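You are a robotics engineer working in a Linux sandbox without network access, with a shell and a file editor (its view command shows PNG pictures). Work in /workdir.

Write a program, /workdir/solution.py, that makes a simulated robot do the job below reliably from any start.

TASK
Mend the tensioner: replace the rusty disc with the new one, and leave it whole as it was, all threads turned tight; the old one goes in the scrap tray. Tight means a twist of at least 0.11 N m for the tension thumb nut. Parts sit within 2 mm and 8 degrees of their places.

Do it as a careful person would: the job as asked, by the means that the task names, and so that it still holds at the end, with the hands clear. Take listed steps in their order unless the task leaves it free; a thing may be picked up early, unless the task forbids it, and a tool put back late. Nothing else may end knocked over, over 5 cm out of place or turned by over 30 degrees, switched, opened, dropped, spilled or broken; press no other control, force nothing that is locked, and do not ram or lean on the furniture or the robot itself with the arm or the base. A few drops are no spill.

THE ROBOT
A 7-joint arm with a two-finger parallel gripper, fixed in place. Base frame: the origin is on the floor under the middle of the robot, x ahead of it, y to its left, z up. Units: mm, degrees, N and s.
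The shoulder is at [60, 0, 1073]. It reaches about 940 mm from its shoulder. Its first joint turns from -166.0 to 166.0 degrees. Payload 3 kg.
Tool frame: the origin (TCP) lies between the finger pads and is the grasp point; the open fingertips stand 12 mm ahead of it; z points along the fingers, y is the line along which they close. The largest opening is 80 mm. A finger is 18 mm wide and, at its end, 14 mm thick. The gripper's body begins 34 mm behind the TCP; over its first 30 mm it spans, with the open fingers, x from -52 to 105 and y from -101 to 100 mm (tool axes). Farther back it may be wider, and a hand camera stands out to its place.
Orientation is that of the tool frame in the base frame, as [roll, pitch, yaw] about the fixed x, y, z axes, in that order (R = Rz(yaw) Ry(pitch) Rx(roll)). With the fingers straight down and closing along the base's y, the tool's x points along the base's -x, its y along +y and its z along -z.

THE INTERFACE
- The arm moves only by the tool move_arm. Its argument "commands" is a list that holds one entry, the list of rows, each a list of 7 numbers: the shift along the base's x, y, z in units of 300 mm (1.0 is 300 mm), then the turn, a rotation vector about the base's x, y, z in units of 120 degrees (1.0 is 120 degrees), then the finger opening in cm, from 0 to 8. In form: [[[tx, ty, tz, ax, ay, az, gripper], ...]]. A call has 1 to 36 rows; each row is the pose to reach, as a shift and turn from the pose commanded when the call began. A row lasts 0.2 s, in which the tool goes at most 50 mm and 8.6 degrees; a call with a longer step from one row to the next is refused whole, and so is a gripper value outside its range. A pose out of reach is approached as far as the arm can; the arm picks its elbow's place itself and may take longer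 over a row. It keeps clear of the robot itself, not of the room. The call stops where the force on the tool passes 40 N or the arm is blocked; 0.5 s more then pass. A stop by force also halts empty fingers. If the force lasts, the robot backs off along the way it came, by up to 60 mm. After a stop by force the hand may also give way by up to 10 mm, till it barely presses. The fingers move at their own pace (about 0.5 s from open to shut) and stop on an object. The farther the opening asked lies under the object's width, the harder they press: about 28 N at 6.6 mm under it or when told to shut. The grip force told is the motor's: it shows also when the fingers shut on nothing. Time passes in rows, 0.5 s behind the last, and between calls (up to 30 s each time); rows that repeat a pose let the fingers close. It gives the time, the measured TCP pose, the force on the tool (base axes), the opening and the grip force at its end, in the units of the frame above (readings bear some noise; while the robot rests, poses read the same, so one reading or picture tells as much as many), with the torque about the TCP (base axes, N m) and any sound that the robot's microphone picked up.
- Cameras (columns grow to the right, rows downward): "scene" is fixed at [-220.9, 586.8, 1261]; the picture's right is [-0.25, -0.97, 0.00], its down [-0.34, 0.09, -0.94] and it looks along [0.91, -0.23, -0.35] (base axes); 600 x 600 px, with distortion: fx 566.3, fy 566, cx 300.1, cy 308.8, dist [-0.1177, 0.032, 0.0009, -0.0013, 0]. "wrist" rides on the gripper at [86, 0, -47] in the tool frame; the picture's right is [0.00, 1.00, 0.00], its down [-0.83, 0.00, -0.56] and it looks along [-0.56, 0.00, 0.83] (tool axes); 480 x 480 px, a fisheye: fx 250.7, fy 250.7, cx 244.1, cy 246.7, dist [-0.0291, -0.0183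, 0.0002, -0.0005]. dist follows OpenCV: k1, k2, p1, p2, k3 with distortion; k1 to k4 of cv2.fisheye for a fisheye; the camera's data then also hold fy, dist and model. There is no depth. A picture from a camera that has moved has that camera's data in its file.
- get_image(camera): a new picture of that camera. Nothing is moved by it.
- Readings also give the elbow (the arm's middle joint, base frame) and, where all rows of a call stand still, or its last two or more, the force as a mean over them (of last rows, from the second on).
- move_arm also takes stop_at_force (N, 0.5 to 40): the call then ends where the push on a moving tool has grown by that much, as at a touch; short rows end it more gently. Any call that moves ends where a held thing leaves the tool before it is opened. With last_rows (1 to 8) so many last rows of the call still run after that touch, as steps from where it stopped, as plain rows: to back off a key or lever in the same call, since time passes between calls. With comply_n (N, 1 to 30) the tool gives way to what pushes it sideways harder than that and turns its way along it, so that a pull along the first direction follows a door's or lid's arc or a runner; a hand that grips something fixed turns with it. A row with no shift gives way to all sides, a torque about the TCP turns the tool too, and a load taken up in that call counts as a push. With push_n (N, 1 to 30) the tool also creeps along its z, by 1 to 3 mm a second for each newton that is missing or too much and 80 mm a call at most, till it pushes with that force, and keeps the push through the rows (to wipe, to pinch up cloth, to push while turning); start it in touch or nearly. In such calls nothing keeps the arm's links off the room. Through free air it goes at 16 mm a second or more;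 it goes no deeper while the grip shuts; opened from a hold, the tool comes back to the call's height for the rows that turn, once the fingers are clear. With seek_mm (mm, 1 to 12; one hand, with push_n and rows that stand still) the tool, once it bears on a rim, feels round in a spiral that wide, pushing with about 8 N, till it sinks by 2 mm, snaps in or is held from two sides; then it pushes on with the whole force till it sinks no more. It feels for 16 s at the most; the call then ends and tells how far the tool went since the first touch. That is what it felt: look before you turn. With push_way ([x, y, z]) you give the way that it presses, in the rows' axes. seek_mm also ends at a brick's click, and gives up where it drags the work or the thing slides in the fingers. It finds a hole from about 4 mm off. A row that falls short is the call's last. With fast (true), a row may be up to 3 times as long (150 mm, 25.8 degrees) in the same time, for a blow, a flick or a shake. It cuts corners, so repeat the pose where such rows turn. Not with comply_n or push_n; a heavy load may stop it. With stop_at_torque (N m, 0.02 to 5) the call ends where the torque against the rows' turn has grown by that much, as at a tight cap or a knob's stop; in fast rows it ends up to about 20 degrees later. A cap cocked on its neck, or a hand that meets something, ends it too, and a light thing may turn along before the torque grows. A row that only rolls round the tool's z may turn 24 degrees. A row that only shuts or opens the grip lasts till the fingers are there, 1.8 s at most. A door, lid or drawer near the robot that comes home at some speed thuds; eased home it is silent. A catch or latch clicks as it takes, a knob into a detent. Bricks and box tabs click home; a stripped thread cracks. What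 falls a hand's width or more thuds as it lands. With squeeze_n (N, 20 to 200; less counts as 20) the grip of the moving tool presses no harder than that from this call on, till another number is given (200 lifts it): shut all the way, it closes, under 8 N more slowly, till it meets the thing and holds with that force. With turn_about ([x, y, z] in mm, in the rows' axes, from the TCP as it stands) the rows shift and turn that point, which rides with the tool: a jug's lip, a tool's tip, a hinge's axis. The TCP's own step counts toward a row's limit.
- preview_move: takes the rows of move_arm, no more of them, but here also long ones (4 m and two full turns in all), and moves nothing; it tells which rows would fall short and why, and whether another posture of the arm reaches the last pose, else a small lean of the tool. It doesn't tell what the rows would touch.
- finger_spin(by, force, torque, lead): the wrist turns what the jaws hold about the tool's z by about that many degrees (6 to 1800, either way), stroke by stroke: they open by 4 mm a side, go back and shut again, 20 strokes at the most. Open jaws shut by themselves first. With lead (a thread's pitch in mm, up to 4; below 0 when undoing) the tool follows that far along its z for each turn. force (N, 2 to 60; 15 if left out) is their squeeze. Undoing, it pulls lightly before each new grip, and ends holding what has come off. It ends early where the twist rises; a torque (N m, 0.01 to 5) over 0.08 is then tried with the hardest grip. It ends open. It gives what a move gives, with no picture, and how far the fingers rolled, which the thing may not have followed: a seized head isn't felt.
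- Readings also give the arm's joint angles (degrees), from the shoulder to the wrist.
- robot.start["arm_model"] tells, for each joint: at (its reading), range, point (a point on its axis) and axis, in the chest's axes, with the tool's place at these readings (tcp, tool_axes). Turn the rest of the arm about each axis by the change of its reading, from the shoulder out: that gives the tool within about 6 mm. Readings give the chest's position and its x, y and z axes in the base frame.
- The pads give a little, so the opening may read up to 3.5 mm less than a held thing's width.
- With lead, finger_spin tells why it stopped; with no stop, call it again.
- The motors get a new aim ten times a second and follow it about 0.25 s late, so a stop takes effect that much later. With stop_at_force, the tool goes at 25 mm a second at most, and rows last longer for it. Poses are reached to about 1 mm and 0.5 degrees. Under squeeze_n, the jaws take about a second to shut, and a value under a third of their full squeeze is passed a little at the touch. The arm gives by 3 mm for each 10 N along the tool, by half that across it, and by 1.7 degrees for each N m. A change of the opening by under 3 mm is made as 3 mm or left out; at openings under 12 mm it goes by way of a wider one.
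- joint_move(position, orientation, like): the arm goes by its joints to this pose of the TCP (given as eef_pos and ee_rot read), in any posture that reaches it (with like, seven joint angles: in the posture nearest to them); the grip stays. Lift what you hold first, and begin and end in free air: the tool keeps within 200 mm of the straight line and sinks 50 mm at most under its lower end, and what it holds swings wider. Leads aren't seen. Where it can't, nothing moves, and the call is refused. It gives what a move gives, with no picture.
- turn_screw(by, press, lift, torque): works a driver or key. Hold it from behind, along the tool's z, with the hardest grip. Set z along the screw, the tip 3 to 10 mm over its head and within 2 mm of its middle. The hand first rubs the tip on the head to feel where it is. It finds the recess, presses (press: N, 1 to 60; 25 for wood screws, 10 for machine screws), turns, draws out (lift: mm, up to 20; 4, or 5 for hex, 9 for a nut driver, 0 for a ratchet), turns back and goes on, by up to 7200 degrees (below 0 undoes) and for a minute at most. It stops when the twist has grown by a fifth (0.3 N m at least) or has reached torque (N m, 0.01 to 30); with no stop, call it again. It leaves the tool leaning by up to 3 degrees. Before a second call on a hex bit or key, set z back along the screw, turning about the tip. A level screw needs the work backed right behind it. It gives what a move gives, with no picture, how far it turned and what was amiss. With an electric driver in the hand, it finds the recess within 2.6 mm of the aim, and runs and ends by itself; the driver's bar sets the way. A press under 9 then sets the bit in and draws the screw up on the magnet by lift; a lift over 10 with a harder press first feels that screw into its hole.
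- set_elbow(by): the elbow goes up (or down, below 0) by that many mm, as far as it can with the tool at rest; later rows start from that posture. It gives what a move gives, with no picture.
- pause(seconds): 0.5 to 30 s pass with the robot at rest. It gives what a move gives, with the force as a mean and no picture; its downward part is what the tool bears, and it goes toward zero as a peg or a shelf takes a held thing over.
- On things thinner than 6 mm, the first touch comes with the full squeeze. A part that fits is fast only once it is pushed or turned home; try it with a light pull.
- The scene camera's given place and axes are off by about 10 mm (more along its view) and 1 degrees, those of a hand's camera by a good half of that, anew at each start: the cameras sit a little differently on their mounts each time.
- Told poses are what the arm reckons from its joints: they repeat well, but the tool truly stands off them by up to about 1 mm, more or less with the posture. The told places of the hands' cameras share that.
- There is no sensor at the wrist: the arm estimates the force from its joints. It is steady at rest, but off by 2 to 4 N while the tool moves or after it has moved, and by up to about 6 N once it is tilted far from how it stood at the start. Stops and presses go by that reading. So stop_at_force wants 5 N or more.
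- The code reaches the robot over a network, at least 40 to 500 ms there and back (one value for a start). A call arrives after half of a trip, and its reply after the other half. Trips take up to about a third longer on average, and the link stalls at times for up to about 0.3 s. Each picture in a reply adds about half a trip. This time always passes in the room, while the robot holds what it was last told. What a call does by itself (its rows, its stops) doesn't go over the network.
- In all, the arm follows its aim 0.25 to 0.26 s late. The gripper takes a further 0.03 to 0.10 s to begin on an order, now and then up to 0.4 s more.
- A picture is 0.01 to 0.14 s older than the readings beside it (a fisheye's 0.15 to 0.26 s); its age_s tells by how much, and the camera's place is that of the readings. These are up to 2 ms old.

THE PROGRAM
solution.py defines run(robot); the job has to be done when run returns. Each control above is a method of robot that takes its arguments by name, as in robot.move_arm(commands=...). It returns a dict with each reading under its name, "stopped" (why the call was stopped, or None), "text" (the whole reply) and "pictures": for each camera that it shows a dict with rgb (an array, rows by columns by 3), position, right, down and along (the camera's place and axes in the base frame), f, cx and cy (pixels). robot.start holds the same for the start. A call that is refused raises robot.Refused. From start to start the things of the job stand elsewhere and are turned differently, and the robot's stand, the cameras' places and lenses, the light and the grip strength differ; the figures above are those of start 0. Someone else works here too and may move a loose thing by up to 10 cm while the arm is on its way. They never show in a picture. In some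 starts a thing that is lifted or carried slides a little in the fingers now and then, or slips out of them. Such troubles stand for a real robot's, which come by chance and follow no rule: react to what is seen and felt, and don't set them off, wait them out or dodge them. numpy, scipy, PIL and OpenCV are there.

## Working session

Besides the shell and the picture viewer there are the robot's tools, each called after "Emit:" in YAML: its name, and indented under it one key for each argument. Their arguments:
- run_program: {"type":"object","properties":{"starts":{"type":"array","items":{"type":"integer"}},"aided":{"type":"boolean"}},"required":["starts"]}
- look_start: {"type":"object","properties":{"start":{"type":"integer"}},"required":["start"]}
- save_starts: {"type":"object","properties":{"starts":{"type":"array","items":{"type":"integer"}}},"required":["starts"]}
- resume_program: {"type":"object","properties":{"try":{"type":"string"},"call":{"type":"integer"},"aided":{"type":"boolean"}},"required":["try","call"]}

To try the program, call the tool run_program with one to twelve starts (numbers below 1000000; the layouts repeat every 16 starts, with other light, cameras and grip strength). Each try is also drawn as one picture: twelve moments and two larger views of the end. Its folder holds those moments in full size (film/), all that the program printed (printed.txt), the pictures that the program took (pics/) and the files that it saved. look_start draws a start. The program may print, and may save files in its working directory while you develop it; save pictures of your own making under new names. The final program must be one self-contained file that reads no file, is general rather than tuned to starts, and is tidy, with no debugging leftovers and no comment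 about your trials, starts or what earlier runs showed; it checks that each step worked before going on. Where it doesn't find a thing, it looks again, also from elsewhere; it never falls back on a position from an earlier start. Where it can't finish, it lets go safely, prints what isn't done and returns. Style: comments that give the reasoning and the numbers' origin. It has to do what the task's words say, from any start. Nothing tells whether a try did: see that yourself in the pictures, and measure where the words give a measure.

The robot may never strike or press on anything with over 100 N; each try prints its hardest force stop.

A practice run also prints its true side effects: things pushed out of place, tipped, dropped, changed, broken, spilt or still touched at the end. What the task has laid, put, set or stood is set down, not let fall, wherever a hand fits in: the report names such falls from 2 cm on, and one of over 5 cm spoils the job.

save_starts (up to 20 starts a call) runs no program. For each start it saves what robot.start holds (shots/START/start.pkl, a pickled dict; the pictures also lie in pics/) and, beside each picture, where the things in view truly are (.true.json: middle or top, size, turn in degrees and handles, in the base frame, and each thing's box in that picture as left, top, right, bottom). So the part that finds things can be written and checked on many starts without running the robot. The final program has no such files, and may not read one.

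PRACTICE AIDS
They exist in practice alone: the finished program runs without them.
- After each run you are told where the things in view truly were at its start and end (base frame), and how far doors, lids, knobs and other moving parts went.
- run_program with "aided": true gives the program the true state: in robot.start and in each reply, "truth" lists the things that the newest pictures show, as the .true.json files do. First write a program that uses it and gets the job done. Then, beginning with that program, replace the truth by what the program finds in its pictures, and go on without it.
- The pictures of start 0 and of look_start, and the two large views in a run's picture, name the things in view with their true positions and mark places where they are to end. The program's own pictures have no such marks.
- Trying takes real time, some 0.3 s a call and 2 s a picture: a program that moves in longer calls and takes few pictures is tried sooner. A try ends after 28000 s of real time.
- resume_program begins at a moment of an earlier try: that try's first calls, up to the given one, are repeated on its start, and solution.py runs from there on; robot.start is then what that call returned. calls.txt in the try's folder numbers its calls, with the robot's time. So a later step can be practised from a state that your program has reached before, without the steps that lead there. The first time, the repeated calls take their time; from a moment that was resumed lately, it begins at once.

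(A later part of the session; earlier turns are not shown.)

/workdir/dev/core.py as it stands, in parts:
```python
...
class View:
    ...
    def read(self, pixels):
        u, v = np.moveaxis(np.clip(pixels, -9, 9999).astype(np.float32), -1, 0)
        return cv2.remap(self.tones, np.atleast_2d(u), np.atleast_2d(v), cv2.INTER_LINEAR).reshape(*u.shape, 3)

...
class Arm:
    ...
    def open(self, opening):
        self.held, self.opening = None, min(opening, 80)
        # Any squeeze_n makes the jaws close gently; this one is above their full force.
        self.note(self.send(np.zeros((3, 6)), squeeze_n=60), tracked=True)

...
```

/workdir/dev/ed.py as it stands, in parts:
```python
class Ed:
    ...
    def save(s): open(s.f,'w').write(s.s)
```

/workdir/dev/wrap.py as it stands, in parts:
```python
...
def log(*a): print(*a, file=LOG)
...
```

```bash
cd /workdir; sed -n 700,1010p dev/core.py; cat dev/wrap.py dev/build.sh dev/mk.py dev/ed.py
```

```text
        return None

    # -- planning

    def room(self, part, feet, yaw, play=PLAY):
        """The least gap between the hand and other things, with the open fingers around a part on these feet."""
        points = feet[..., None, :3] + FINGERTIP * UP + pointing_down(yaw).apply(hand_points(part.width + play))
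        from_post = apart(points, self.block)
        # Each obstacle is a column: the distance from its side, and its top.
        columns = [(self.plan.value(self.to_tall, points) / 2.5, np.inf),       # marked down, as the map is rough
                   (from_post - 17, SPRING.seat), (from_post - 10, NUT_TOP),
                   (outside(points, self.block, BLOCK_SIZE), LEVELS[-1]),
                   (np.abs(outside(points, self.tray, TRAY_INSIDE + 4)) - 2, TRAY.points[:, 2].max())]
        columns += [(apart(points, foot) - other.width / 2 - 2, foot[2] - self.block[2] + 18)
                    for other, foot in self.lies.items() if other is not part]
        columns += [(apart(points, bump) - 5, bump[2] - self.block[2]) for bump in self.bumps]
        return np.min([np.maximum(side, points[..., 2] - self.block[2] - top).min(-1) for side, top in columns], 0)

    def in_tray(self, points, margin=0.0):
        return outside(points, self.tray, TRAY_INSIDE) < -margin

    def yaws(self):
        return self.yaw + np.arange(-90, 166, 15.0)

    def ease(self, part, feet, yaw, play=PLAY):
        """How good a yaw is: 7 mm of room are plenty, and turning far from the working yaw costs accuracy."""
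        return np.minimum(self.room(part, feet, yaw, play), 7) - 0.012 * abs(yaw - self.yaw)

    def roomiest_yaw(self, part, foot):
        return max(self.yaws(), key=lambda yaw: self.ease(part, foot, yaw))

    def free_spot(self, part):
        """Bare bench near the tensioner, with room for the open fingers (37 mm) and the hand above them."""
        spots = self.plan.points[::5, ::5].reshape(-1, 3)
        gap = self.plan.value(self.to_clutter, spots)
        for other in self.lies.values():
            gap = np.minimum(gap, apart(spots, other) - 17)
        spare_reach = reach_at(self.block[2]) - apart(spots, SHOULDER)
        # Someone may push the part 10 cm, and it should still be in reach then, and clear of tall things.
        score = (10 * np.minimum(gap, 45) + np.minimum(spare_reach, 100) - apart(spots, self.block)
                 + np.minimum(self.plan.value(self.to_tall, spots), 150))
        for best in np.argsort(-score):
            if gap[best] > 30 and spare_reach[best] > 10 and self.room(part, spots[best], self.yaw) > 7:
                return spots[best]
        raise Stuck('no free place on the bench')

    def tray_spot(self):
        """Spot and yaw with the fingers, opened a little, clear of the tray's walls, and the hand of its neighbours."""
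        shifts = np.array([(x, y, TRAY_FLOOR) for x in range(-30, 31, 3) for y in range(-21, 22, 3)], float)
        spots = placed(shifts, self.tray)
        spots = spots[apart(spots, SHOULDER) < reach_at(self.block[2] + FINGERTIP)]
        if not len(spots):
            raise Stuck('the scrap tray is out of reach')
        scores = [self.ease(RUSTY, spots, yaw, 7) - 0.06 * apart(spots, self.tray) for yaw in self.yaws()]
        best_yaw, best = np.unravel_index(np.argmax(scores), np.shape(scores))
        return spots[best], self.yaws()[best_yaw]

    # -- handling

    def travel(self, spot, height, yaw=None):
        """Up, across and down.  The hand turns only over the post, where its sweep is known to be free."""
        yaw = self.yaw if yaw is None else yaw
        way = [self.over(self.arm.aim, CRUISE)] if self.arm.aim[2] < self.block[2] + CRUISE - 5 else []
        if abs(wrapped(yaw - self.arm.yaw)) > 10:
            if way or apart(self.arm.aim, self.block) > 5:
                self.arm.go(*way, self.over(self.block, CRUISE))
            self.arm.go(self.over(self.block, CRUISE), yaw=yaw)
            way = []
        way += [self.over(spot, CRUISE)] + [self.over(spot, height)] * (height != CRUISE)
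        self.arm.go(*way, yaw=yaw)

    def bring(self, part, deliver, yaw=None):
        """Take a part from wherever it is and deliver it, starting over if it gets away."""
        for _ in range(2 * TRIES):
            try:
                held = self.arm.held or (self.pick_up(part) if part in self.lies else self.take_off(part, yaw))
                if held and deliver(part):
                    return
            except Slipped:
                print(f'The {part.name} slipped out of the fingers.')
                if apart(self.arm.position, self.block) < 15:
                    self.lies.pop(part, None)       # most likely it is back on the post
                else:
                    self.lies[part] = self.over(self.arm.position, 0)
            except Blocked:
                self.survey()
        raise Stuck(f"the {part.name} can't be found right side up, or won't go where it should")

    def close_on(self, part, lowest, highest):
        """Lower the open fingers around the part, till they touch or the TCP is at `lowest`, and grip."""
        self.arm.feel_down(lowest, 3, expected=highest)
        if self.arm.position[2] < highest:
            if self.arm.position[2] > lowest[2] + 1.5:
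                self.arm.go(self.arm.position + 0.4 * UP)       # so that the fingertips don't drag
            if self.arm.grip(part):
                return True
        self.arm.open(part.width + PLAY)
        return False

    def grip_on_post(self, part):
        """With the open hand on the post's axis, grip the stack's top part; tells whether it is this one."""
        foot = self.over(self.block, self.nut_foot if part is NUT else part.seat)
        for higher in 0, 0.8:       # too deep a grip takes the wider part below
            lowest = foot + (FINGERTIP + part.bite + higher) * UP
            if self.close_on(part, lowest, lowest[2] + 2):
                self.hang = self.arm.position[2] - foot[2]
                return True
            self.arm.go(lowest + 10 * UP)
        return False

    def take_off(self, part, yaw=None):
        """Lift a part off the post."""
        self.hover_over_post()
        self.arm.open(part.width + PLAY + 3)
        if yaw is not None:
            self.travel(self.block, CRUISE, yaw)
        if not self.grip_on_post(part):
            self.lies[part] = self.block[:3]        # not on the post, so it has fallen beside it
            return False
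        if part is NUT:
            self.unscrew()
        self.arm.go(self.over(self.arm.aim, CRUISE), step=10)
        return True

    def pick_up(self, part):
        """Pick a part up from the bench, the tray or its peg."""
        self.rise(self.block[2] + 65)
        self.arm.open(part.width + PLAY)
        foot = self.locate(part)
        if foot is None:
            del self.lies[part]                     # it may have fallen onto the post
            return False
        yaw = self.roomiest_yaw(part, foot)
        if self.room(part, foot, self.arm.yaw) < min(self.room(part, foot, yaw) - 2, 3):
            self.travel(foot, CRUISE, yaw)
        # The deeper the grip, the safer: down to the ground, or on a peg's collar 5 mm below the part.
        self.arm.feel_down(foot + (FINGERTIP + 20) * UP, 5)
        if not self.close_on(part, foot + (FINGERTIP - 5) * UP, foot[2] + FINGERTIP + 3):
            tips = np.outer([1, -1], [0, (part.width + PLAY) / 2 + 7, 0]) + FINGERTIP * UP
            self.bumps += list(self.arm.position + self.arm.facing.apply(tips))
            return False
        self.hang, self.bumps = self.arm.position[2] - foot[2], []
        del self.lies[part]
        self.arm.go(self.arm.aim + 20 * UP, step=5)     # slowly, till it is off any peg
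        return True

    def set_down(self, part, spot):
        """From above a spot, lower the part till it bears and let go; tells whether it got there."""
        rest = spot + max(self.hang, FINGERTIP) * UP
        # A part that has slid in the fingers bears a few mm early; any earlier, something is in the way.
        highest = rest[2] + 9
        self.arm.go(rest + 28 * UP)
        self.arm.feel_down(rest + 9 * UP, 4)
        if self.arm.position[2] < highest + 2:
            self.arm.feel_down(rest - 5 * UP, 2, expected=rest[2] + 2)
        if self.arm.position[2] > highest:
            self.rise(self.block[2] + CRUISE)
            return False
        self.arm.open(self.arm.width + 6)
        self.lies[part] = spot
        self.arm.go(self.arm.aim + 50 * UP, step=12)
        return True

    def set_aside(self, part):
        for _ in range(TRIES):
            spot = self.free_spot(part)
            self.travel(spot, 90)
            view = self.look()
            ground = view.read(view.project(turned((8, 0), (16, 0), (24, 0)) + spot))[:, :2]
            if np.mean(np.linalg.norm(ground, axis=1) < 0.2) > 0.9 and self.set_down(part, spot):
                return self.locate(part) is not None
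            self.survey()
        raise Stuck(f'no place to set the {part.name} down')

    def scrap(self):
        self.hover_over_post()
        self.survey()
        self.bring(RUSTY, self.lay_in_tray, self.tray_spot()[1])

    def lay_in_tray(self, part):
        for _ in range(TRIES):
            spot, yaw = self.tray_spot()
            self.travel(spot, CRUISE, yaw)
            # From this close the fingers hide half of the tray's outline.
            tray, _, match = fit([self.look()], [TRAY], self.tray, [1, 1, 0, 1])
            laid = match > 0.3 and apart(tray, self.tray) < 5 and self.set_down(part, spot)
            self.travel(self.block, CRUISE)
            self.survey()
            if laid:
                foot = self.locate(part)
                return foot is not None and self.in_tray(foot, part.width / 2 - 3)
        raise Stuck(f"the {part.name} can't be laid in the tray")

    def thread_on(self, part):
        """Lower a part over the post to its seat, or the nut to the start of the thread, and let go."""
        seat = THREAD_START if part is NUT else part.seat
        # A part that has slid in the fingers bears early, but one that rests on the post's tip earlier still.
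        slack = 2.5 if part is NUT else 7.0
        yaw = self.arm.yaw          # as it was picked up, so that it goes on turned as it was
        for _ in range(2):
            self.hover_over_post()
            self.travel(self.block, CRUISE, yaw)
            # The palm stays off the post's tip, so a disc in a deep grip slides the last few mm by itself.
            home = self.over(self.block, max(seat + self.hang - 1.5, POST_TIP - PALM + 1.5))
            self.arm.go(self.over(self.block, POST_TIP + self.hang + 8))
            self.arm.move(home, step=1.7, guarded=True)
            if self.arm.position[2] > home[2] + slack + 1.5:
                self.arm.seek()
            if self.arm.position[2] < home[2] + slack + 2.5:
                return self.leave_on_post(part)
            self.arm.go(self.over(self.arm.aim, CRUISE), step=10)
        self.set_aside(part)        # it sits askew in the fingers: grip it anew
        return False

    def leave_on_post(self, part):
        """Let go, and feel whether the part sits where it belongs."""
        self.arm.open(part.width + PLAY + 3)
        if part is NUT:
            self.nut_foot = THREAD_START
        self.arm.go(self.over(self.block, self.arm.position[2] - self.block[2] + 5))
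        if not self.grip_on_post(part):
            self.lies[part] = self.block[:3]
            return False
        self.arm.open(part.width + PLAY + 3)
        if part is not NUT:
            self.arm.go(self.over(self.arm.aim, CRUISE), step=12)
        return True

    # -- the thread

    def follow_nut(self, rolled):
        """Between runs of strokes, put the open hand back on the post's axis, level with the nut."""
        self.nut_foot = np.clip(self.nut_foot + rolled / 360 * PITCH, NUT.seat, THREAD_START)
        self.arm.go(self.over(self.block, self.nut_foot + FINGERTIP + NUT.bite), step=3)

    def unscrew(self):
        """Spin the nut off and end holding it.  It has six turns; if it takes more, the fingers are slipping."""
        for run in range(8):
            rolled = self.arm.spin(-720, force=20 if run < 4 else 45)
            if self.arm.width < NUT.width + 2:
                self.nut_foot = THREAD_START
                if not self.arm.grip(NUT):
                    self.arm.open(NUT.width + 15)
                    raise Slipped
                return
            self.follow_nut(rolled)
        raise Stuck("the thumb nut won't come off")

    def twist_borne(self):
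        """Twist the nut a little further; the torque that goes as the jaws open is what the thread bore."""
        if not self.arm.grip(NUT):
            self.arm.open(NUT.width + 12)
            return 0.0
        self.arm.move(yaw=self.arm.yaw - 4)
        loaded = self.arm.reply['ft_torque'][2]
        self.arm.open(NUT.width + 12)
        return loaded - self.arm.reply['ft_torque'][2]

    def tighten(self):
        """Run the nut down till it bears 0.16 N m: the 0.11 asked, and the reading's noise."""
        for _ in range(8):
            rolled = self.arm.spin(720, force=20, torque=0.2)
            stopped = self.arm.reply['stopped']
            self.follow_nut(-rolled)
            if stopped and any(self.twist_borne() > 0.16 for _ in range(3)):
                return True
        return False

    def screw_on(self):
        for _ in range(TRIES):
            self.bring(NUT, self.thread_on)
            tight = self.tighten()
            self.rise(self.block[2] + CRUISE)
            self.hover_over_post()
            # Back at its old height, the nut is square on its thread, with every part seated under it.
            top = self.touch_nut() - self.block[2]
            if tight and abs(top - NUT_TOP) < 1.5:
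                return
            self.nut_foot = np.clip(top - NUT_TOP + NUT.seat, NUT.seat, THREAD_START)
        raise Stuck("the thumb nut won't seat tight")

    def withdraw(self):
        """Set down whatever is held, and take the hand clear."""
        try:
            if self.arm.held:
                self.set_aside(self.arm.held)
        except (Stuck, Slipped):
            pass
        if not self.arm.held:
            self.arm.open(max(self.arm.width, 45))
        self.arm.move(np.r_[self.arm.aim[:2], max(self.arm.aim[2], BENCH + 220)])


def run(robot):
    job = Job(robot)
    steps = list(job.steps())
    try:
        while steps:
            steps[0][1]()
            steps.pop(0)
        print('Done: the new disc is in, the nut is tight and the rusty disc lies in the tray.')
    except (Stuck, robot.Refused) as trouble:
        print(f'Stopped: {trouble}.  Not done: ' + '; '.join(name for name, _ in steps) + '.')
    job.withdraw()


# ================================================================ practice logging (not part of the final program)
import sys, time, traceback, functools
np.set_printoptions(precision=1, suppress=True, linewidth=220)
LOG = None
def log(*a): print(*a, file=LOG)
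NAMES = {'release washer': 'washer', 'beehive spring': 'spring', 'tension thumb nut': 'nut', 'rusty disc': 'rusty', 'tensioner block': 'block', 'pegboard': 'board', 'tensioner leaflet': 'leaflet'}
PLAIN = ('clock', 'eef', 'ee_rot', 'wrist_f', 'ft_t', 'gripper_w', 'finger_f', 'joint', 'elbow', 'chest', 'mean f', 'fingers rolled', 'strokes')
class Spy:
    def __init__(s, robot):
        s.r = robot; s.start = robot.start; s.Refused = robot.Refused; s.n = 0; s.last = {}; s.pics = 0; s.reply = robot.start; s.rel = {}; s.watch(robot.start)
    def key(s, t):
        n = t['name']
        if n == 'disc':
            return 'new' if t['tilt'] > 90 else 'disc'
        if n == 'scrap tray': return 'tray' if 'centre' in t else None
        return NAMES.get(n)
    def watch(s, r):
        done = set()
        for t in r.get('truth') or []:
            k = s.key(t)
            if not k or 'centre' not in t: continue
            if k in done: k += '2'
            done.add(k)
            c = np.array(t['centre']); rel = c - s.reply['eef_pos']
            if np.linalg.norm(rel) < 13 and s.reply['finger_force'] > 3 and k not in ('tray', 'block'):
                rel = np.r_[rel, t['tilt']]
                if k not in s.rel or np.abs(rel - s.rel[k]).max() > 1.6: log('      T inhand', k, rel); s.rel[k] = rel
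            elif k not in s.last or np.linalg.norm(c - s.last[k]['centre']) > 1.8 or k in s.rel or abs(t['tilt'] - s.last[k]['tilt']) > 3:
                log('      T', k, c, 'yaw', t['yaw'], 'tilt', t['tilt']); s.rel.pop(k, None)
            s.last[k] = t
    def __getattr__(s, name):
        def call(**k):
            s.n += 1
            r = getattr(s.r, name)(**k)
            if name == 'get_image': s.pics += 1; log(f'    #{s.n} picture {s.pics}')
            else:
                s.reply = r
                o = {a: b for a, b in k.items() if a != 'commands'}
                if name != 'pause': log(f"    #{s.n} t={r['clock']} {name[:6]} {len(k['commands'][0]) if 'commands' in k else ''} {o or ''} p={r['eef_pos']} r={r['ee_rot']} w={r['gripper_width']} F={r['wrist_force']} Tz={r['ft_torque'][2]}", r.get('fingers rolled', ''), (r['stopped'] or '')[:90])
                for l in r['text'].split('\n'):
                    if l.strip() and not l.startswith(PLAIN) and 'as much as was asked' not in l and 'camera' not in l and 'stops so far' not in l and 'picture' not in l and not (r['stopped'] and r['stopped'][:30] in l): log('      TEXT', l[:170])
            s.watch(r); return r
        return call
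def short(v):
    if isinstance(v, Part): return v.name
    if isinstance(v, (Shape, View)) or callable(v): return '.'
    if isinstance(v, (tuple, list)): return '(' + ' '.join(map(short, v)) + ')'
    if isinstance(v, (float, np.floating)): return f'{v:.2f}'
    return str(v)
def traced(name, f, enter):
    @functools.wraps(f)
    def g(*a, **k):
        if enter: log('>', name, *[short(v) for v in a[1:]])
        v = f(*a, **k)
        if v is not None: log('  <', name, short(v))
        return v
    return g
for _n in 'calibrate touch_nut survey hover_over_post inspect locate bring take_off pick_up set_down set_aside lay_in_tray thread_on leave_on_post unscrew twist_borne tighten withdraw'.split():
    if hasattr(Job, _n): setattr(Job, _n, traced(_n, getattr(Job, _n), True))
for _n in 'free_spot tray_spot refit close_on'.split():
    if hasattr(Job, _n): setattr(Job, _n, traced(_n, getattr(Job, _n), False))
fit = traced('fit', fit, False)
real_run = run
def run(robot):
    global LOG
    LOG = open('log.txt', 'w', buffering=1)
    try: real_run(Spy(robot))
    except Exception: log(traceback.format_exc()); raise
    log('cpu', time.process_time())
#!/bin/sh
cd /workdir; cat dev/core.py dev/wrap.py $1 > solution.py; python3 -c "import solution" && echo built
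"""mk.py rundir call script.py : solution.py = core + wrap + restored job state + script (defines trial(job))"""
from util import *
d,call,script=sys.argv[1],int(sys.argv[2]),sys.argv[3:]
pose,mount,wood=calib(d); lies={}; cur=None; tray=None; block=pose; held=None; last=None
N={'thumb nut':'NUT','spring':'SPRING','washer':'WASHER','good disc':'DISC','new disc':'NEW','rusty disc':'RUSTY'}
vec=lambda l:[float(x) for x in re.findall(r'\[([^\]]*)\]',l)[0].split()]
for l in open(d+'/log.txt'):
    m=re.match(r'\s+#(\d+) ',l)
    if m and int(m[1])>call: break
    m=re.match(r'> (locate|pick_up|take_off|thread_on|leave_on_post|set_down) (thumb nut|spring|washer|good disc|new disc|rusty disc)',l)
    if m: cur=N[m[2]]
    if '< locate' in l: lies[cur]=vec(l)
    if '< pick_up True' in l: lies.pop(cur,None)
    if '< refit' in l:
        v=vec(l)
        if np.hypot(v[0]-pose[0],v[1]-pose[1])<30: block=v
        else: tray=v
state=f'''

def restored(robot):
    robot.start = dict(robot.start); robot.start.setdefault('arm_model', {{'range': [[-164.0, 164.0], [-99.0, 99.0], [-164.0, 164.0], [6.0, 174.0], [-164.0, 164.0], [-33.0, 179.0], [-209.0, 119.0]]}})
    job = Job(robot); job.block = np.array({list(map(float,block))}); job.tray = np.array({tray}); job.mount = np.array({mount.tolist()}); job.wood = np.array({wood.tolist()})
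    job.yaw = 225 + wrapped(job.block[3] - 225, 90); job.lies = {{{', '.join(f'{k}: np.array({v})' for k,v in lies.items())}}}
    return job
def finish(job, first):
    steps = list(job.steps()); i = [n for n, _ in steps].index(first)
    for n, f in steps[i:]: f()
    print('Done'); job.withdraw()
def real_run(robot): trial(restored(robot))
'''
open('solution.py','w').write(open('dev/core.py').read()+open('dev/wrap.py').read()+state+''.join(open(s).read() for s in script)); print(block,tray,lies)
class Ed:
    def __init__(s,f='/workdir/dev/core.py'): s.f=f; s.s=open(f).read()
    def sub(s,old,new):
        assert s.s.count(old)==1,(s.s.count(old),old); s.s=s.s.replace(old,new)
    def between(s,a,b,new):
        assert s.s.count(a)==1,(s.s.count(a),a)
        i=s.s.index(a); j=s.s.index(b,i); s.s=s.s[:i]+new+s.s[j:]
    def save(s): open(s.f,'w').write(s.s)
```

```bash
cd /workdir; ls runs/019_start33 | head; grep -n "thread_on thumb" runs/019_start33/log.txt | head; awk '/> thread_on thumb/{f=1} f' runs/019_start33/log.txt | cut -c1-210 | head -90
```

```text
calls.txt
film
film.png
log.txt
pics
printed.txt
solution.py
520:> thread_on thumb nut
559:> thread_on thumb nut
> thread_on thumb nut
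> hover_over_post
    #294 t=747.9 move_a 13  p=[647.2, 506.8, 961.1] r=[179.7, -0.1, -134.9] w=24.6 F=[0.2, -1.8, 0.7] Tz=0.12  
    #296 picture 50
  < fit ([647.  506.9 820.6 135. ] [0. 0. 0. 0. 0. 0.] 0.80)
  < refit [647.  506.9 820.6 135. ]
    #297 t=751.4 move_a 2  p=[647.0, 507.2, 960.6] r=[179.7, -0.2, -134.9] w=24.6 F=[0.6, -0.3, -0.7] Tz=0.17  
    #298 t=752.9 move_a 2  p=[647.7, 506.7, 947.1] r=[-179.9, 0.1, -134.8] w=24.6 F=[-1.2, 1.4, 0.6] Tz=0.16  
    #299 t=755.9 move_a 9 {'stop_at_force': 7.0} p=[647.4, 506.8, 939.0] r=[-179.9, 0.1, -134.8] w=24.6 F=[-2.6, 1.5, -1.3] Tz=0.31  stopped in row 9: the force on the tool changed by as much as was asked; the 
    #300 t=774.0 move_a 3 {'push_n': 5, 'seek_mm': 4} p=[647.1, 508.2, 935.5] r=[179.9, -0.2, -135.6] w=24.6 F=[-9.9, -2.1, 6.1] Tz=0.18  
      TEXT the tool went since the first touch: [0.6, 1.1, 0.5]
> leave_on_post thumb nut
    #301 t=776.6 move_a 3 {'squeeze_n': 60} p=[646.5, 508.5, 934.9] r=[179.9, 0.0, -135.6] w=39.4 F=[-2.8, 2.0, -3.1] Tz=0.23  
    #302 t=778.0 move_a 2  p=[649.1, 506.0, 935.8] r=[179.9, 0.0, -135.6] w=39.4 F=[-1.5, 2.0, -0.2] Tz=0.23  
> survey
    #303 t=780.5 move_a 8  p=[623.4, 483.7, 1155.8] r=[-180.0, 0.0, -135.6] w=39.4 F=[-0.8, 0.6, -1.1] Tz=0.07  
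    #304 t=782.0 move_a 2  p=[605.3, 464.5, 1155.2] r=[-179.9, -0.1, -135.0] w=39.4 F=[-1.5, 1.9, -0.7] Tz=0.26  
    #306 picture 51
  < fit ([646.  506.1 820.6 135.9] [0. 0. 0. 0. 0. 0.] 0.88)
  < refit [646.  506.1 820.6 135.9]
  < fit ([716.3 359.5 820.6 130.1] [0. 0. 0. 0. 0. 0.] 0.97)
  < refit [716.3 359.5 820.6 130.1]
    #307 t=787.6 move_a 10  p=[646.7, 506.3, 960.8] r=[-180.0, -0.1, -135.0] w=39.4 F=[-0.6, 2.1, -0.5] Tz=0.15  
  < survey .
> take_off thumb nut None
> hover_over_post
    #308 t=789.0 move_a 2  p=[646.6, 506.3, 960.8] r=[-180.0, -0.1, -135.0] w=39.4 F=[-0.6, 2.2, -0.6] Tz=0.16  
    #310 picture 52
  < fit ([646.3 506.6 820.6 135.9] [0. 0. 0. 0. 0. 0.] 0.80)
  < refit [646.3 506.6 820.6 135.9]
    #311 t=792.7 move_a 3 {'squeeze_n': 60} p=[646.6, 506.3, 960.8] r=[-180.0, -0.1, -135.0] w=39.4 F=[-0.5, 2.0, -0.5] Tz=0.16  
    #312 t=795.4 move_a 9 {'stop_at_force': 7.0} p=[646.2, 506.3, 935.8] r=[-180.0, -0.1, -135.0] w=39.4 F=[-1.1, 2.0, 2.5] Tz=0.25  
    #313 t=797.2 move_a 3 {'squeeze_n': 60} p=[645.9, 506.7, 936.0] r=[-180.0, -0.1, -135.0] w=24.6 F=[-4.7, 1.7, 2.0] Tz=0.21  
  < close_on True
> unscrew
    #314 t=840.4 finger  {'by': -720, 'lead': np.float64(-1.0), 'force': 20} p=[646.1, 505.5, 940.9] r=[-179.7, -0.2, -55.6] w=24.6 F=[-0.9, 2.2, 0.4] Tz=0.24 -260.0 it has come off its thread and is still held
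    #315 t=842.0 move_a 3 {'squeeze_n': 60} p=[646.1, 505.5, 940.8] r=[-179.7, -0.2, -55.6] w=24.6 F=[-0.8, 2.1, 0.5] Tz=0.25  
    #316 t=843.6 move_a 3  p=[646.2, 505.3, 961.2] r=[179.8, 0.1, -55.6] w=24.6 F=[-3.8, 1.5, -0.3] Tz=0.13  
  < take_off True
> thread_on thumb nut
> hover_over_post
    #317 t=847.0 move_a 12  p=[646.3, 506.8, 961.0] r=[180.0, 0.2, -134.7] w=24.6 F=[-1.2, 1.3, -0.7] Tz=0.24  
    #318 t=848.4 move_a 2  p=[646.2, 506.9, 961.0] r=[180.0, 0.2, -135.1] w=24.6 F=[-1.6, 2.3, -1.5] Tz=0.24  
    #320 picture 53
  < fit ([652.8 508.5 820.6 137.8] [0. 0. 0. 0. 0. 0.] 0.49)
  < fit ([645.8 508.3 820.6  48.2] [0. 0. 0. 0. 0. 0.] 0.83)
  < fit ([645.9 508.3 820.6  48.2] [0. 0. 0. 0. 0. 0.] 0.83)
  < fit ([645.3 515.2 820.6 138.5] [0. 0. 0. 0. 0. 0.] 0.46)
  < fit ([639.8 501.8 820.6 144.6] [0. 0. 0. 0. 0. 0.] 0.04)
  < fit ([645.8 508.3 820.6  48.2] [0. 0. 0. 0. 0. 0.] 0.83)
  < fit ([645.8 508.2 820.6  48.2] [0. 0. 0. 0. 0. 0.] 0.83)
  < fit ([645.3 515.2 820.6 138.5] [0. 0. 0. 0. 0. 0.] 0.46)
  < fit ([640.4 500.7 820.6 149.3] [0. 0. 0. 0. 0. 0.] 0.14)
  < refit [645.8 508.3 820.6  48.2]
    #321 t=854.2 move_a 12  p=[645.5, 508.9, 960.9] r=[-180.0, -0.2, -55.6] w=24.6 F=[-1.0, 1.1, 0.6] Tz=0.26  
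    #322 t=855.5 move_a 2  p=[645.6, 508.7, 960.6] r=[179.9, -0.2, -55.8] w=24.6 F=[-1.1, 1.1, 0.4] Tz=0.27  
    #323 t=856.9 move_a 2  p=[646.6, 508.2, 948.9] r=[179.9, -0.2, -55.8] w=24.6 F=[-1.3, 0.8, 0.5] Tz=0.19  
    #324 t=859.7 move_a 9 {'stop_at_force': 7.0} p=[645.9, 508.7, 941.4] r=[179.9, -0.2, -55.8] w=24.6 F=[-1.6, 2.9, -0.7] Tz=0.1  stopped in row 9: the force on the tool changed by as much as was asked; the co
    #325 t=864.1 move_a 3 {'push_n': 5, 'seek_mm': 4} p=[646.4, 505.8, 935.8] r=[180.0, -0.2, -55.8] w=24.6 F=[0.5, 0.8, -0.1] Tz=0.13  stopped in row 3: it sank and bears again, or is held from two sides; the 
      TEXT the tool went since the first touch: [0.4, -2.7, -5.7]
> leave_on_post thumb nut
    #326 t=865.9 move_a 3 {'squeeze_n': 60} p=[646.4, 505.8, 935.8] r=[180.0, -0.2, -55.8] w=39.4 F=[0.2, 0.4, -0.1] Tz=0.15  
    #327 t=867.2 move_a 2  p=[646.1, 508.4, 940.4] r=[180.0, -0.2, -55.8] w=39.4 F=[-0.5, -0.2, -0.2] Tz=0.02  
    #328 t=868.6 move_a 2 {'stop_at_force': 7.0} p=[645.8, 508.4, 936.0] r=[180.0, -0.2, -55.8] w=39.4 F=[-0.7, 2.0, -0.5] Tz=0.18  
    #329 t=870.4 move_a 3 {'squeeze_n': 60} p=[645.0, 508.3, 935.6] r=[-179.9, 0.2, -55.8] w=24.6 F=[-3.3, -0.9, -2.1] Tz=0.12  
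  < close_on True
    #330 t=872.9 move_a 3 {'squeeze_n': 60} p=[644.9, 508.2, 935.6] r=[-179.6, 0.3, -55.9] w=39.4 F=[1.6, 0.9, -2.9] Tz=0.12  
  < leave_on_post True
  < thread_on True
> tighten
    #331 t=912.1 finger  {'by': 720, 'lead': np.float64(1.0), 'force': 20, 'torque': 0.2} p=[645.0, 507.9, 932.2] r=[180.0, 0.1, 123.8] w=38.2 F=[-0.4, 1.5, -1.6] Tz=0.26 720.0 
    #332 t=913.5 move_a 2  p=[645.1, 508.0, 934.3] r=[180.0, 0.1, 123.8] w=38.2 F=[-2.2, 1.0, -0.3] Tz=0.17  
    #333 t=960.5 finger  {'by': 720, 'lead': np.float64(1.0), 'force': 20, 'torque': 0.2} p=[645.0, 508.6, 931.6] r=[179.6, 0.3, 123.5] w=38.2 F=[0.0, 1.7, -0.7] Tz=0.27 720.0 
    #334 t=961.9 move_a 2  p=[645.4, 508.7, 931.7] r=[-179.9, 0.0, 123.5] w=38.2 F=[-0.2, 0.9, 0.8] Tz=0.28  
    #335 t=1009.0 finger  {'by': 720, 'lead': np.float64(1.0), 'force': 20, 'torque': 0.2} p=[644.4, 508.0, 930.4] r=[179.6, -0.3, 122.8] w=38.2 F=[-0.6, 0.9, 1.0] Tz=0.08 720.0 
    #336 t=1010.4 move_a 2  p=[645.8, 508.0, 929.1] r=[179.9, 0.1, 122.8] w=38.2 F=[0.1, 1.2, -0.3] Tz=0.1  
    #337 t=1029.9 finger  {'by': 720, 'lead': np.float64(1.0), 'force': 20, 'torque': 0.2} p=[645.1, 507.3, 929.0] r=[-180.0, 0.0, -74.7] w=38.2 F=[0.4, 1.5, 1.5] Tz=0.15 2.0 the twist at the wrist rose to the 
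    #338 t=1031.2 move_a 2  p=[645.0, 508.2, 930.2] r=[-180.0, 0.0, -74.7] w=38.2 F=[0.5, 2.2, 0.6] Tz=0.15  
> twist_borne
    #339 t=1032.9 move_a 3 {'squeeze_n': 60} p=[644.7, 508.0, 930.4] r=[-179.9, 0.1, -74.7] w=24.6 F=[-4.3, 0.6, 0.9] Tz=0.14  
    #340 t=1034.1 move_a 1  p=[644.7, 508.2, 930.3] r=[-180.0, 0.1, -77.8] w=24.6 F=[-4.2, 0.8, 1.1] Tz=0.24  
    #341 t=1036.7 move_a 3 {'squeeze_n': 60} p=[644.7, 508.3, 930.4] r=[-180.0, 0.1, -78.0] w=36.7 F=[-1.4, 2.0, 0.6] Tz=0.07  
  < twist_borne 0.17
  < tighten True
    #342 t=1038.1 move_a 2  p=[645.4, 508.0, 961.1] r=[-180.0, 0.1, -78.0] w=36.7 F=[-1.5, 1.7, 0.2] Tz=0.11  
> hover_over_post
    #343 t=1040.9 move_a 9  p=[646.2, 508.7, 960.0] r=[179.9, 0.1, -135.0] w=36.7 F=[-2.7, 1.0, -1.9] Tz=0.24  
    #344 t=1042.3 move_a 2  p=[646.2, 508.5, 960.0] r=[179.9, 0.1, -135.1] w=36.7 F=[-2.9, 0.9, -2.1] Tz=0.26  
    #346 picture 54
  < fit ([645.2 508.5 820.6  47. ] [0. 0. 0. 0. 0. 0.] 0.81)
```

View /workdir/runs/019_start32/film.png

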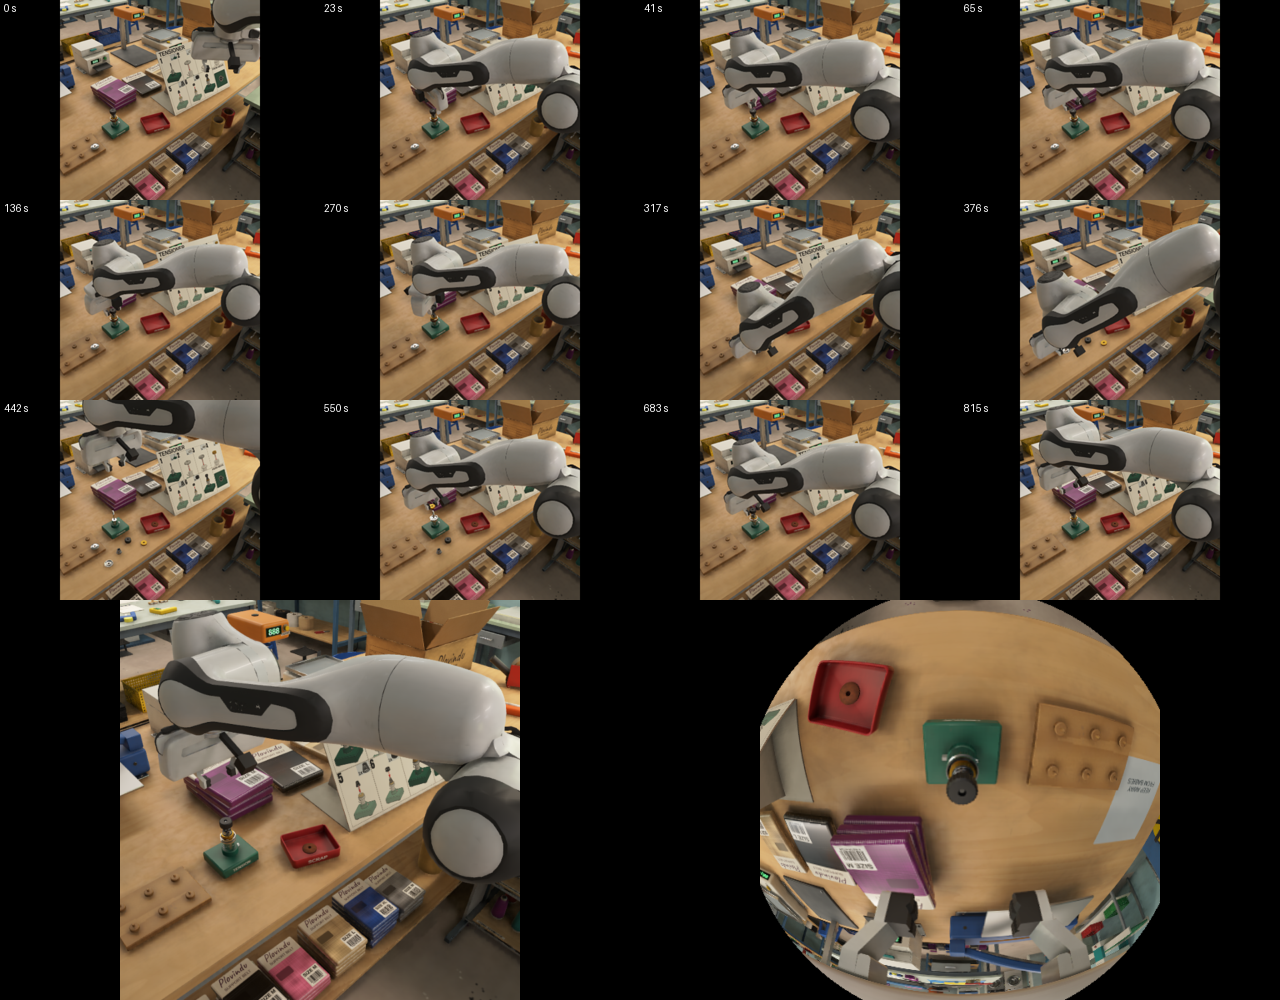

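```bash
cd /workdir; for d in runs/01[3-9]_*; do n=$(grep -c -i "slip" $d/printed.txt); if [ "$n" != 0 ]; then echo "$d: $(grep -i -E 'slip|Stopped' $d/printed.txt | cut -c1-70 | tr '\n' '|' | cut -c1-260)"; fi; done; cat dev/x_drop.py; python3 -c "
from PIL import Image
a=Image.open('runs/019_start35/film.png'); a.crop((100,600,1180,1000)).save('view/a.png')"
```

```text
runs/017_start19: The new disc slipped out of the fingers.|
runs/018_start16: The good disc slipped out of the fingers.|Stopped: the good disc can't be found right side up, or won't go where|
runs/018_start19: The thumb nut slipped out of the fingers.|The good disc slipped out of the fingers.|The good disc slipped out of the fingers.|
runs/018_start20: The good disc slipped out of the fingers.|The rusty disc slipped out of the fingers.|Stopped: the rusty disc can't be found right side up, or won't go wher|
runs/018_start21: The spring slipped out of the fingers.|Stopped: the spring can't be found right side up, or won't go where it|
runs/018_start23: The good disc slipped out of the fingers.|
runs/018_start24: The thumb nut slipped out of the fingers.|The rusty disc slipped out of the fingers.|
runs/018_start25: The spring slipped out of the fingers.|Stopped: the spring can't be found right side up, or won't go where it|
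runs/018_start26: The spring slipped out of the fingers.|The good disc slipped out of the fingers.|The spring slipped out of the fingers.|The thumb nut slipped out of the fingers.|Stopped: the thumb nut can't be found right side up, or won't go where|
runs/018_start28: The rusty disc slipped out of the fingers.|The washer slipped out of the fingers.|The washer slipped out of the fingers.|
runs/018_start29: The thumb nut slipped out of the fingers.|The spring slipped out of the fingers.|Stopped: the spring can't be found right side up, or won't go where it|
runs/018_start30: The thumb nut slipped out of the fingers.|The spring slipped out of the fingers.|The washer slipped out of the fingers.|The washer slipped out of the fingers.|The good disc slipped out of the fingers.|Stopped: the good disc can't be found right side up, or won
runs/019_start37: The washer slipped out of the fingers.|The thumb nut slipped out of the fingers.|
runs/019_start38: The good disc slipped out of the fingers.|
runs/019_start39: The thumb nut slipped out of the fingers.|The good disc slipped out of the fingers.|Stopped: the good disc can't be found right side up, or won't go where|
runs/019_start41: The good disc slipped out of the fingers.|

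# ---------------------------------------------------------------- practice only: let parts slip at random
RATE = 0.012
JOB = []
_init = Job.__init__
def _keep(self, robot): _init(self, robot); JOB.append(self)
Job.__init__ = _keep
class Clumsy:
    def __init__(s, robot):
        s.r = robot; s.start = robot.start; s.Refused = robot.Refused
        s.rng = np.random.default_rng(int(robot.start['pictures']['wrist']['rgb'].sum()))
    def __getattr__(s, name): return getattr(s.r, name)
    def move_arm(s, commands, **k):
        arm = JOB[0].arm; rows = [list(r) for r in commands[0]]
        if arm.held and 'squeeze_n' not in k and 'push_n' not in k and arm.position[2] > 0:
            hits = np.flatnonzero(s.rng.random(len(rows)) < RATE * (0.15 if k else 1))
            if len(hits) and np.abs(rows[-1][:3]).max() > 0.01:
                n = hits[0]; rows = rows[:n + 2]; shut = rows[0][6]
                for r in rows[n:]: r[6] = (arm.width + 7) / 10
                log('      DROP', arm.held.name, 'near', arm.aim + 300 * np.array(rows[n][:3]) - JOB[0].block[:3])
                s.r.move_arm(commands=[rows])
                s.r.pause(seconds=0.5)
                r = dict(s.r.move_arm(commands=[[[0] * 6 + [shut]] * 3])); r['stopped'] = 'the held thing left the tool'
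                return r
        return s.r.move_arm(commands=commands, **k)
_real = real_run
def real_run(robot): _real(Clumsy(robot))
```

View /workdir/view/a.png

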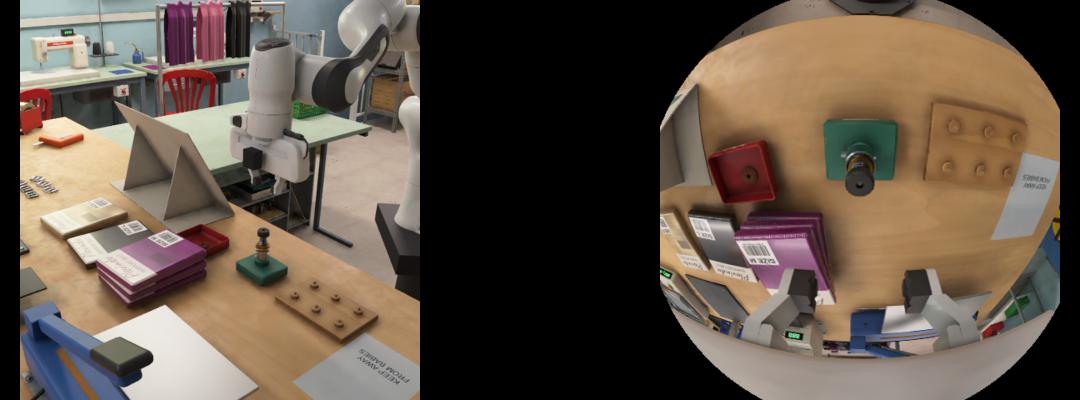

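```bash
cd /workdir; for s in 37 38 39 41; do echo "== $s"; python3 - <<EOF
import re
L=open('runs/019_start$s/log.txt').read().split('\n')
for i,l in enumerate(L):
    m=re.search(r'w=([\d.]+)',l)
    if 'left the' in l or 'leaves' in l or 'held thing' in l or 'slip' in l:
        for k in L[max(0,i-5):i+3]: print(k[:200])
        print('--')
EOF
done 2>&1 | head -80
```

```text
== 37
    #250 picture 44
  < fit ([541.6 540.5 820.  135. ] [0. 0. 0. 0. 0. 0.] 0.80)
  < refit [541.6 540.5 820.  135. ]
    #251 t=558.9 move_a 2  p=[541.5, 540.7, 959.8] r=[180.0, 0.0, -135.3] w=22.0 F=[0.4, -0.1, 0.0] Tz=-0.06  
    #252 t=559.8 move_a 2  p=[541.4, 540.8, 947.0] r=[180.0, 0.0, -135.3] w=22.0 F=[0.2, -1.5, 0.3] Tz=-0.02  
    #253 t=562.4 move_a 27 {'stop_at_force': 7.0} p=[541.4, 540.7, 929.8] r=[-179.9, -0.1, -135.3] w=15.1 F=[0.3, 0.6, -0.3] Tz=0.06  stopped in row 11: the held thing left the tool; the commanded pos
> take_off washer None
> hover_over_post
--
  < close_on True
    #310 t=646.2 move_a 5  p=[477.9, 475.4, 852.7] r=[180.0, 0.0, -135.2] w=24.1 F=[0.5, 0.0, -0.5] Tz=0.03  
  < pick_up True
> thread_on thumb nut
> hover_over_post
    #311 t=647.4 move_a 13  p=[477.6, 475.0, 902.8] r=[180.0, 0.1, -135.3] w=17.3 F=[0.0, 0.0, 0.6] Tz=-0.1  stopped in row 3: the held thing left the tool; the commanded pose is now the measured one
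> pick_up thumb nut
    #312 t=648.2 move_a 1  p=[477.7, 475.2, 903.0] r=[180.0, 0.1, -135.3] w=17.3 F=[0.2, 0.0, 0.4] Tz=-0.09  
--
== 38
  < close_on True
    #127 t=425.7 move_a 8  p=[434.1, 577.0, 960.0] r=[179.9, 0.1, -134.8] w=29.7 F=[1.1, 2.3, 0.3] Tz=-0.08  
  < take_off True
> set_aside good disc
  < free_spot [377.7 448.9 820. ]
    #128 t=427.8 move_a 12  p=[394.7, 488.8, 959.7] r=[-179.9, 0.1, -134.8] w=22.8 F=[2.5, 1.3, 0.5] Tz=-0.21  stopped in row 5: the held thing left the tool; the commanded pose is now the measured on
      TEXT heard: thud
> pick_up good disc
--
== 39
  < take_off True
> set_aside thumb nut
  < free_spot [442.3 511.9 819.8]
    #63 t=276.8 move_a 16  p=[506.1, 576.9, 960.1] r=[-179.8, 0.4, -24.7] w=24.5 F=[-0.9, -1.4, -1.3] Tz=-0.04  
    #64 t=280.7 move_a 16  p=[505.8, 576.4, 960.4] r=[179.8, 0.3, -135.0] w=24.5 F=[-1.5, -1.0, -2.0] Tz=-0.11  
    #65 t=282.7 move_a 10  p=[442.6, 511.4, 945.5] r=[-179.8, 0.0, -135.0] w=16.3 F=[-0.5, 0.7, 0.0] Tz=0.24  stopped in row 7: the held thing left the tool; the commanded pose is now the measured one
      TEXT heard: thud
> pick_up thumb nut
--
  < close_on True
    #233 t=549.1 move_a 5  p=[329.7, 568.7, 852.3] r=[-179.9, 0.1, -135.2] w=29.6 F=[-0.4, -0.3, -1.8] Tz=-0.2  
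  < pick_up True
> thread_on good disc
> hover_over_post
    #234 t=553.0 move_a 17  p=[506.1, 575.3, 959.2] r=[180.0, -0.1, -135.1] w=22.8 F=[-0.7, -1.1, 0.6] Tz=0.07  stopped in row 17: the held thing left the tool; the commanded pose is now the measured 
> take_off good disc None
> hover_over_post
--
== 41
  < close_on True
    #127 t=411.7 move_a 8  p=[505.6, 434.3, 959.9] r=[179.9, 0.1, -134.4] w=29.6 F=[0.1, -1.5, 0.2] Tz=0.02  
  < take_off True
> set_aside good disc
  < free_spot [434.9 307.5 819.8]
    #128 t=413.1 move_a 13  p=[478.5, 387.0, 960.2] r=[-179.9, 0.1, -134.3] w=22.6 F=[0.0, 0.0, 1.5] Tz=0.04  stopped in row 4: the held thing left the tool; the commanded pose is now the measured one
      TEXT heard: thud
> pick_up good disc
--
```

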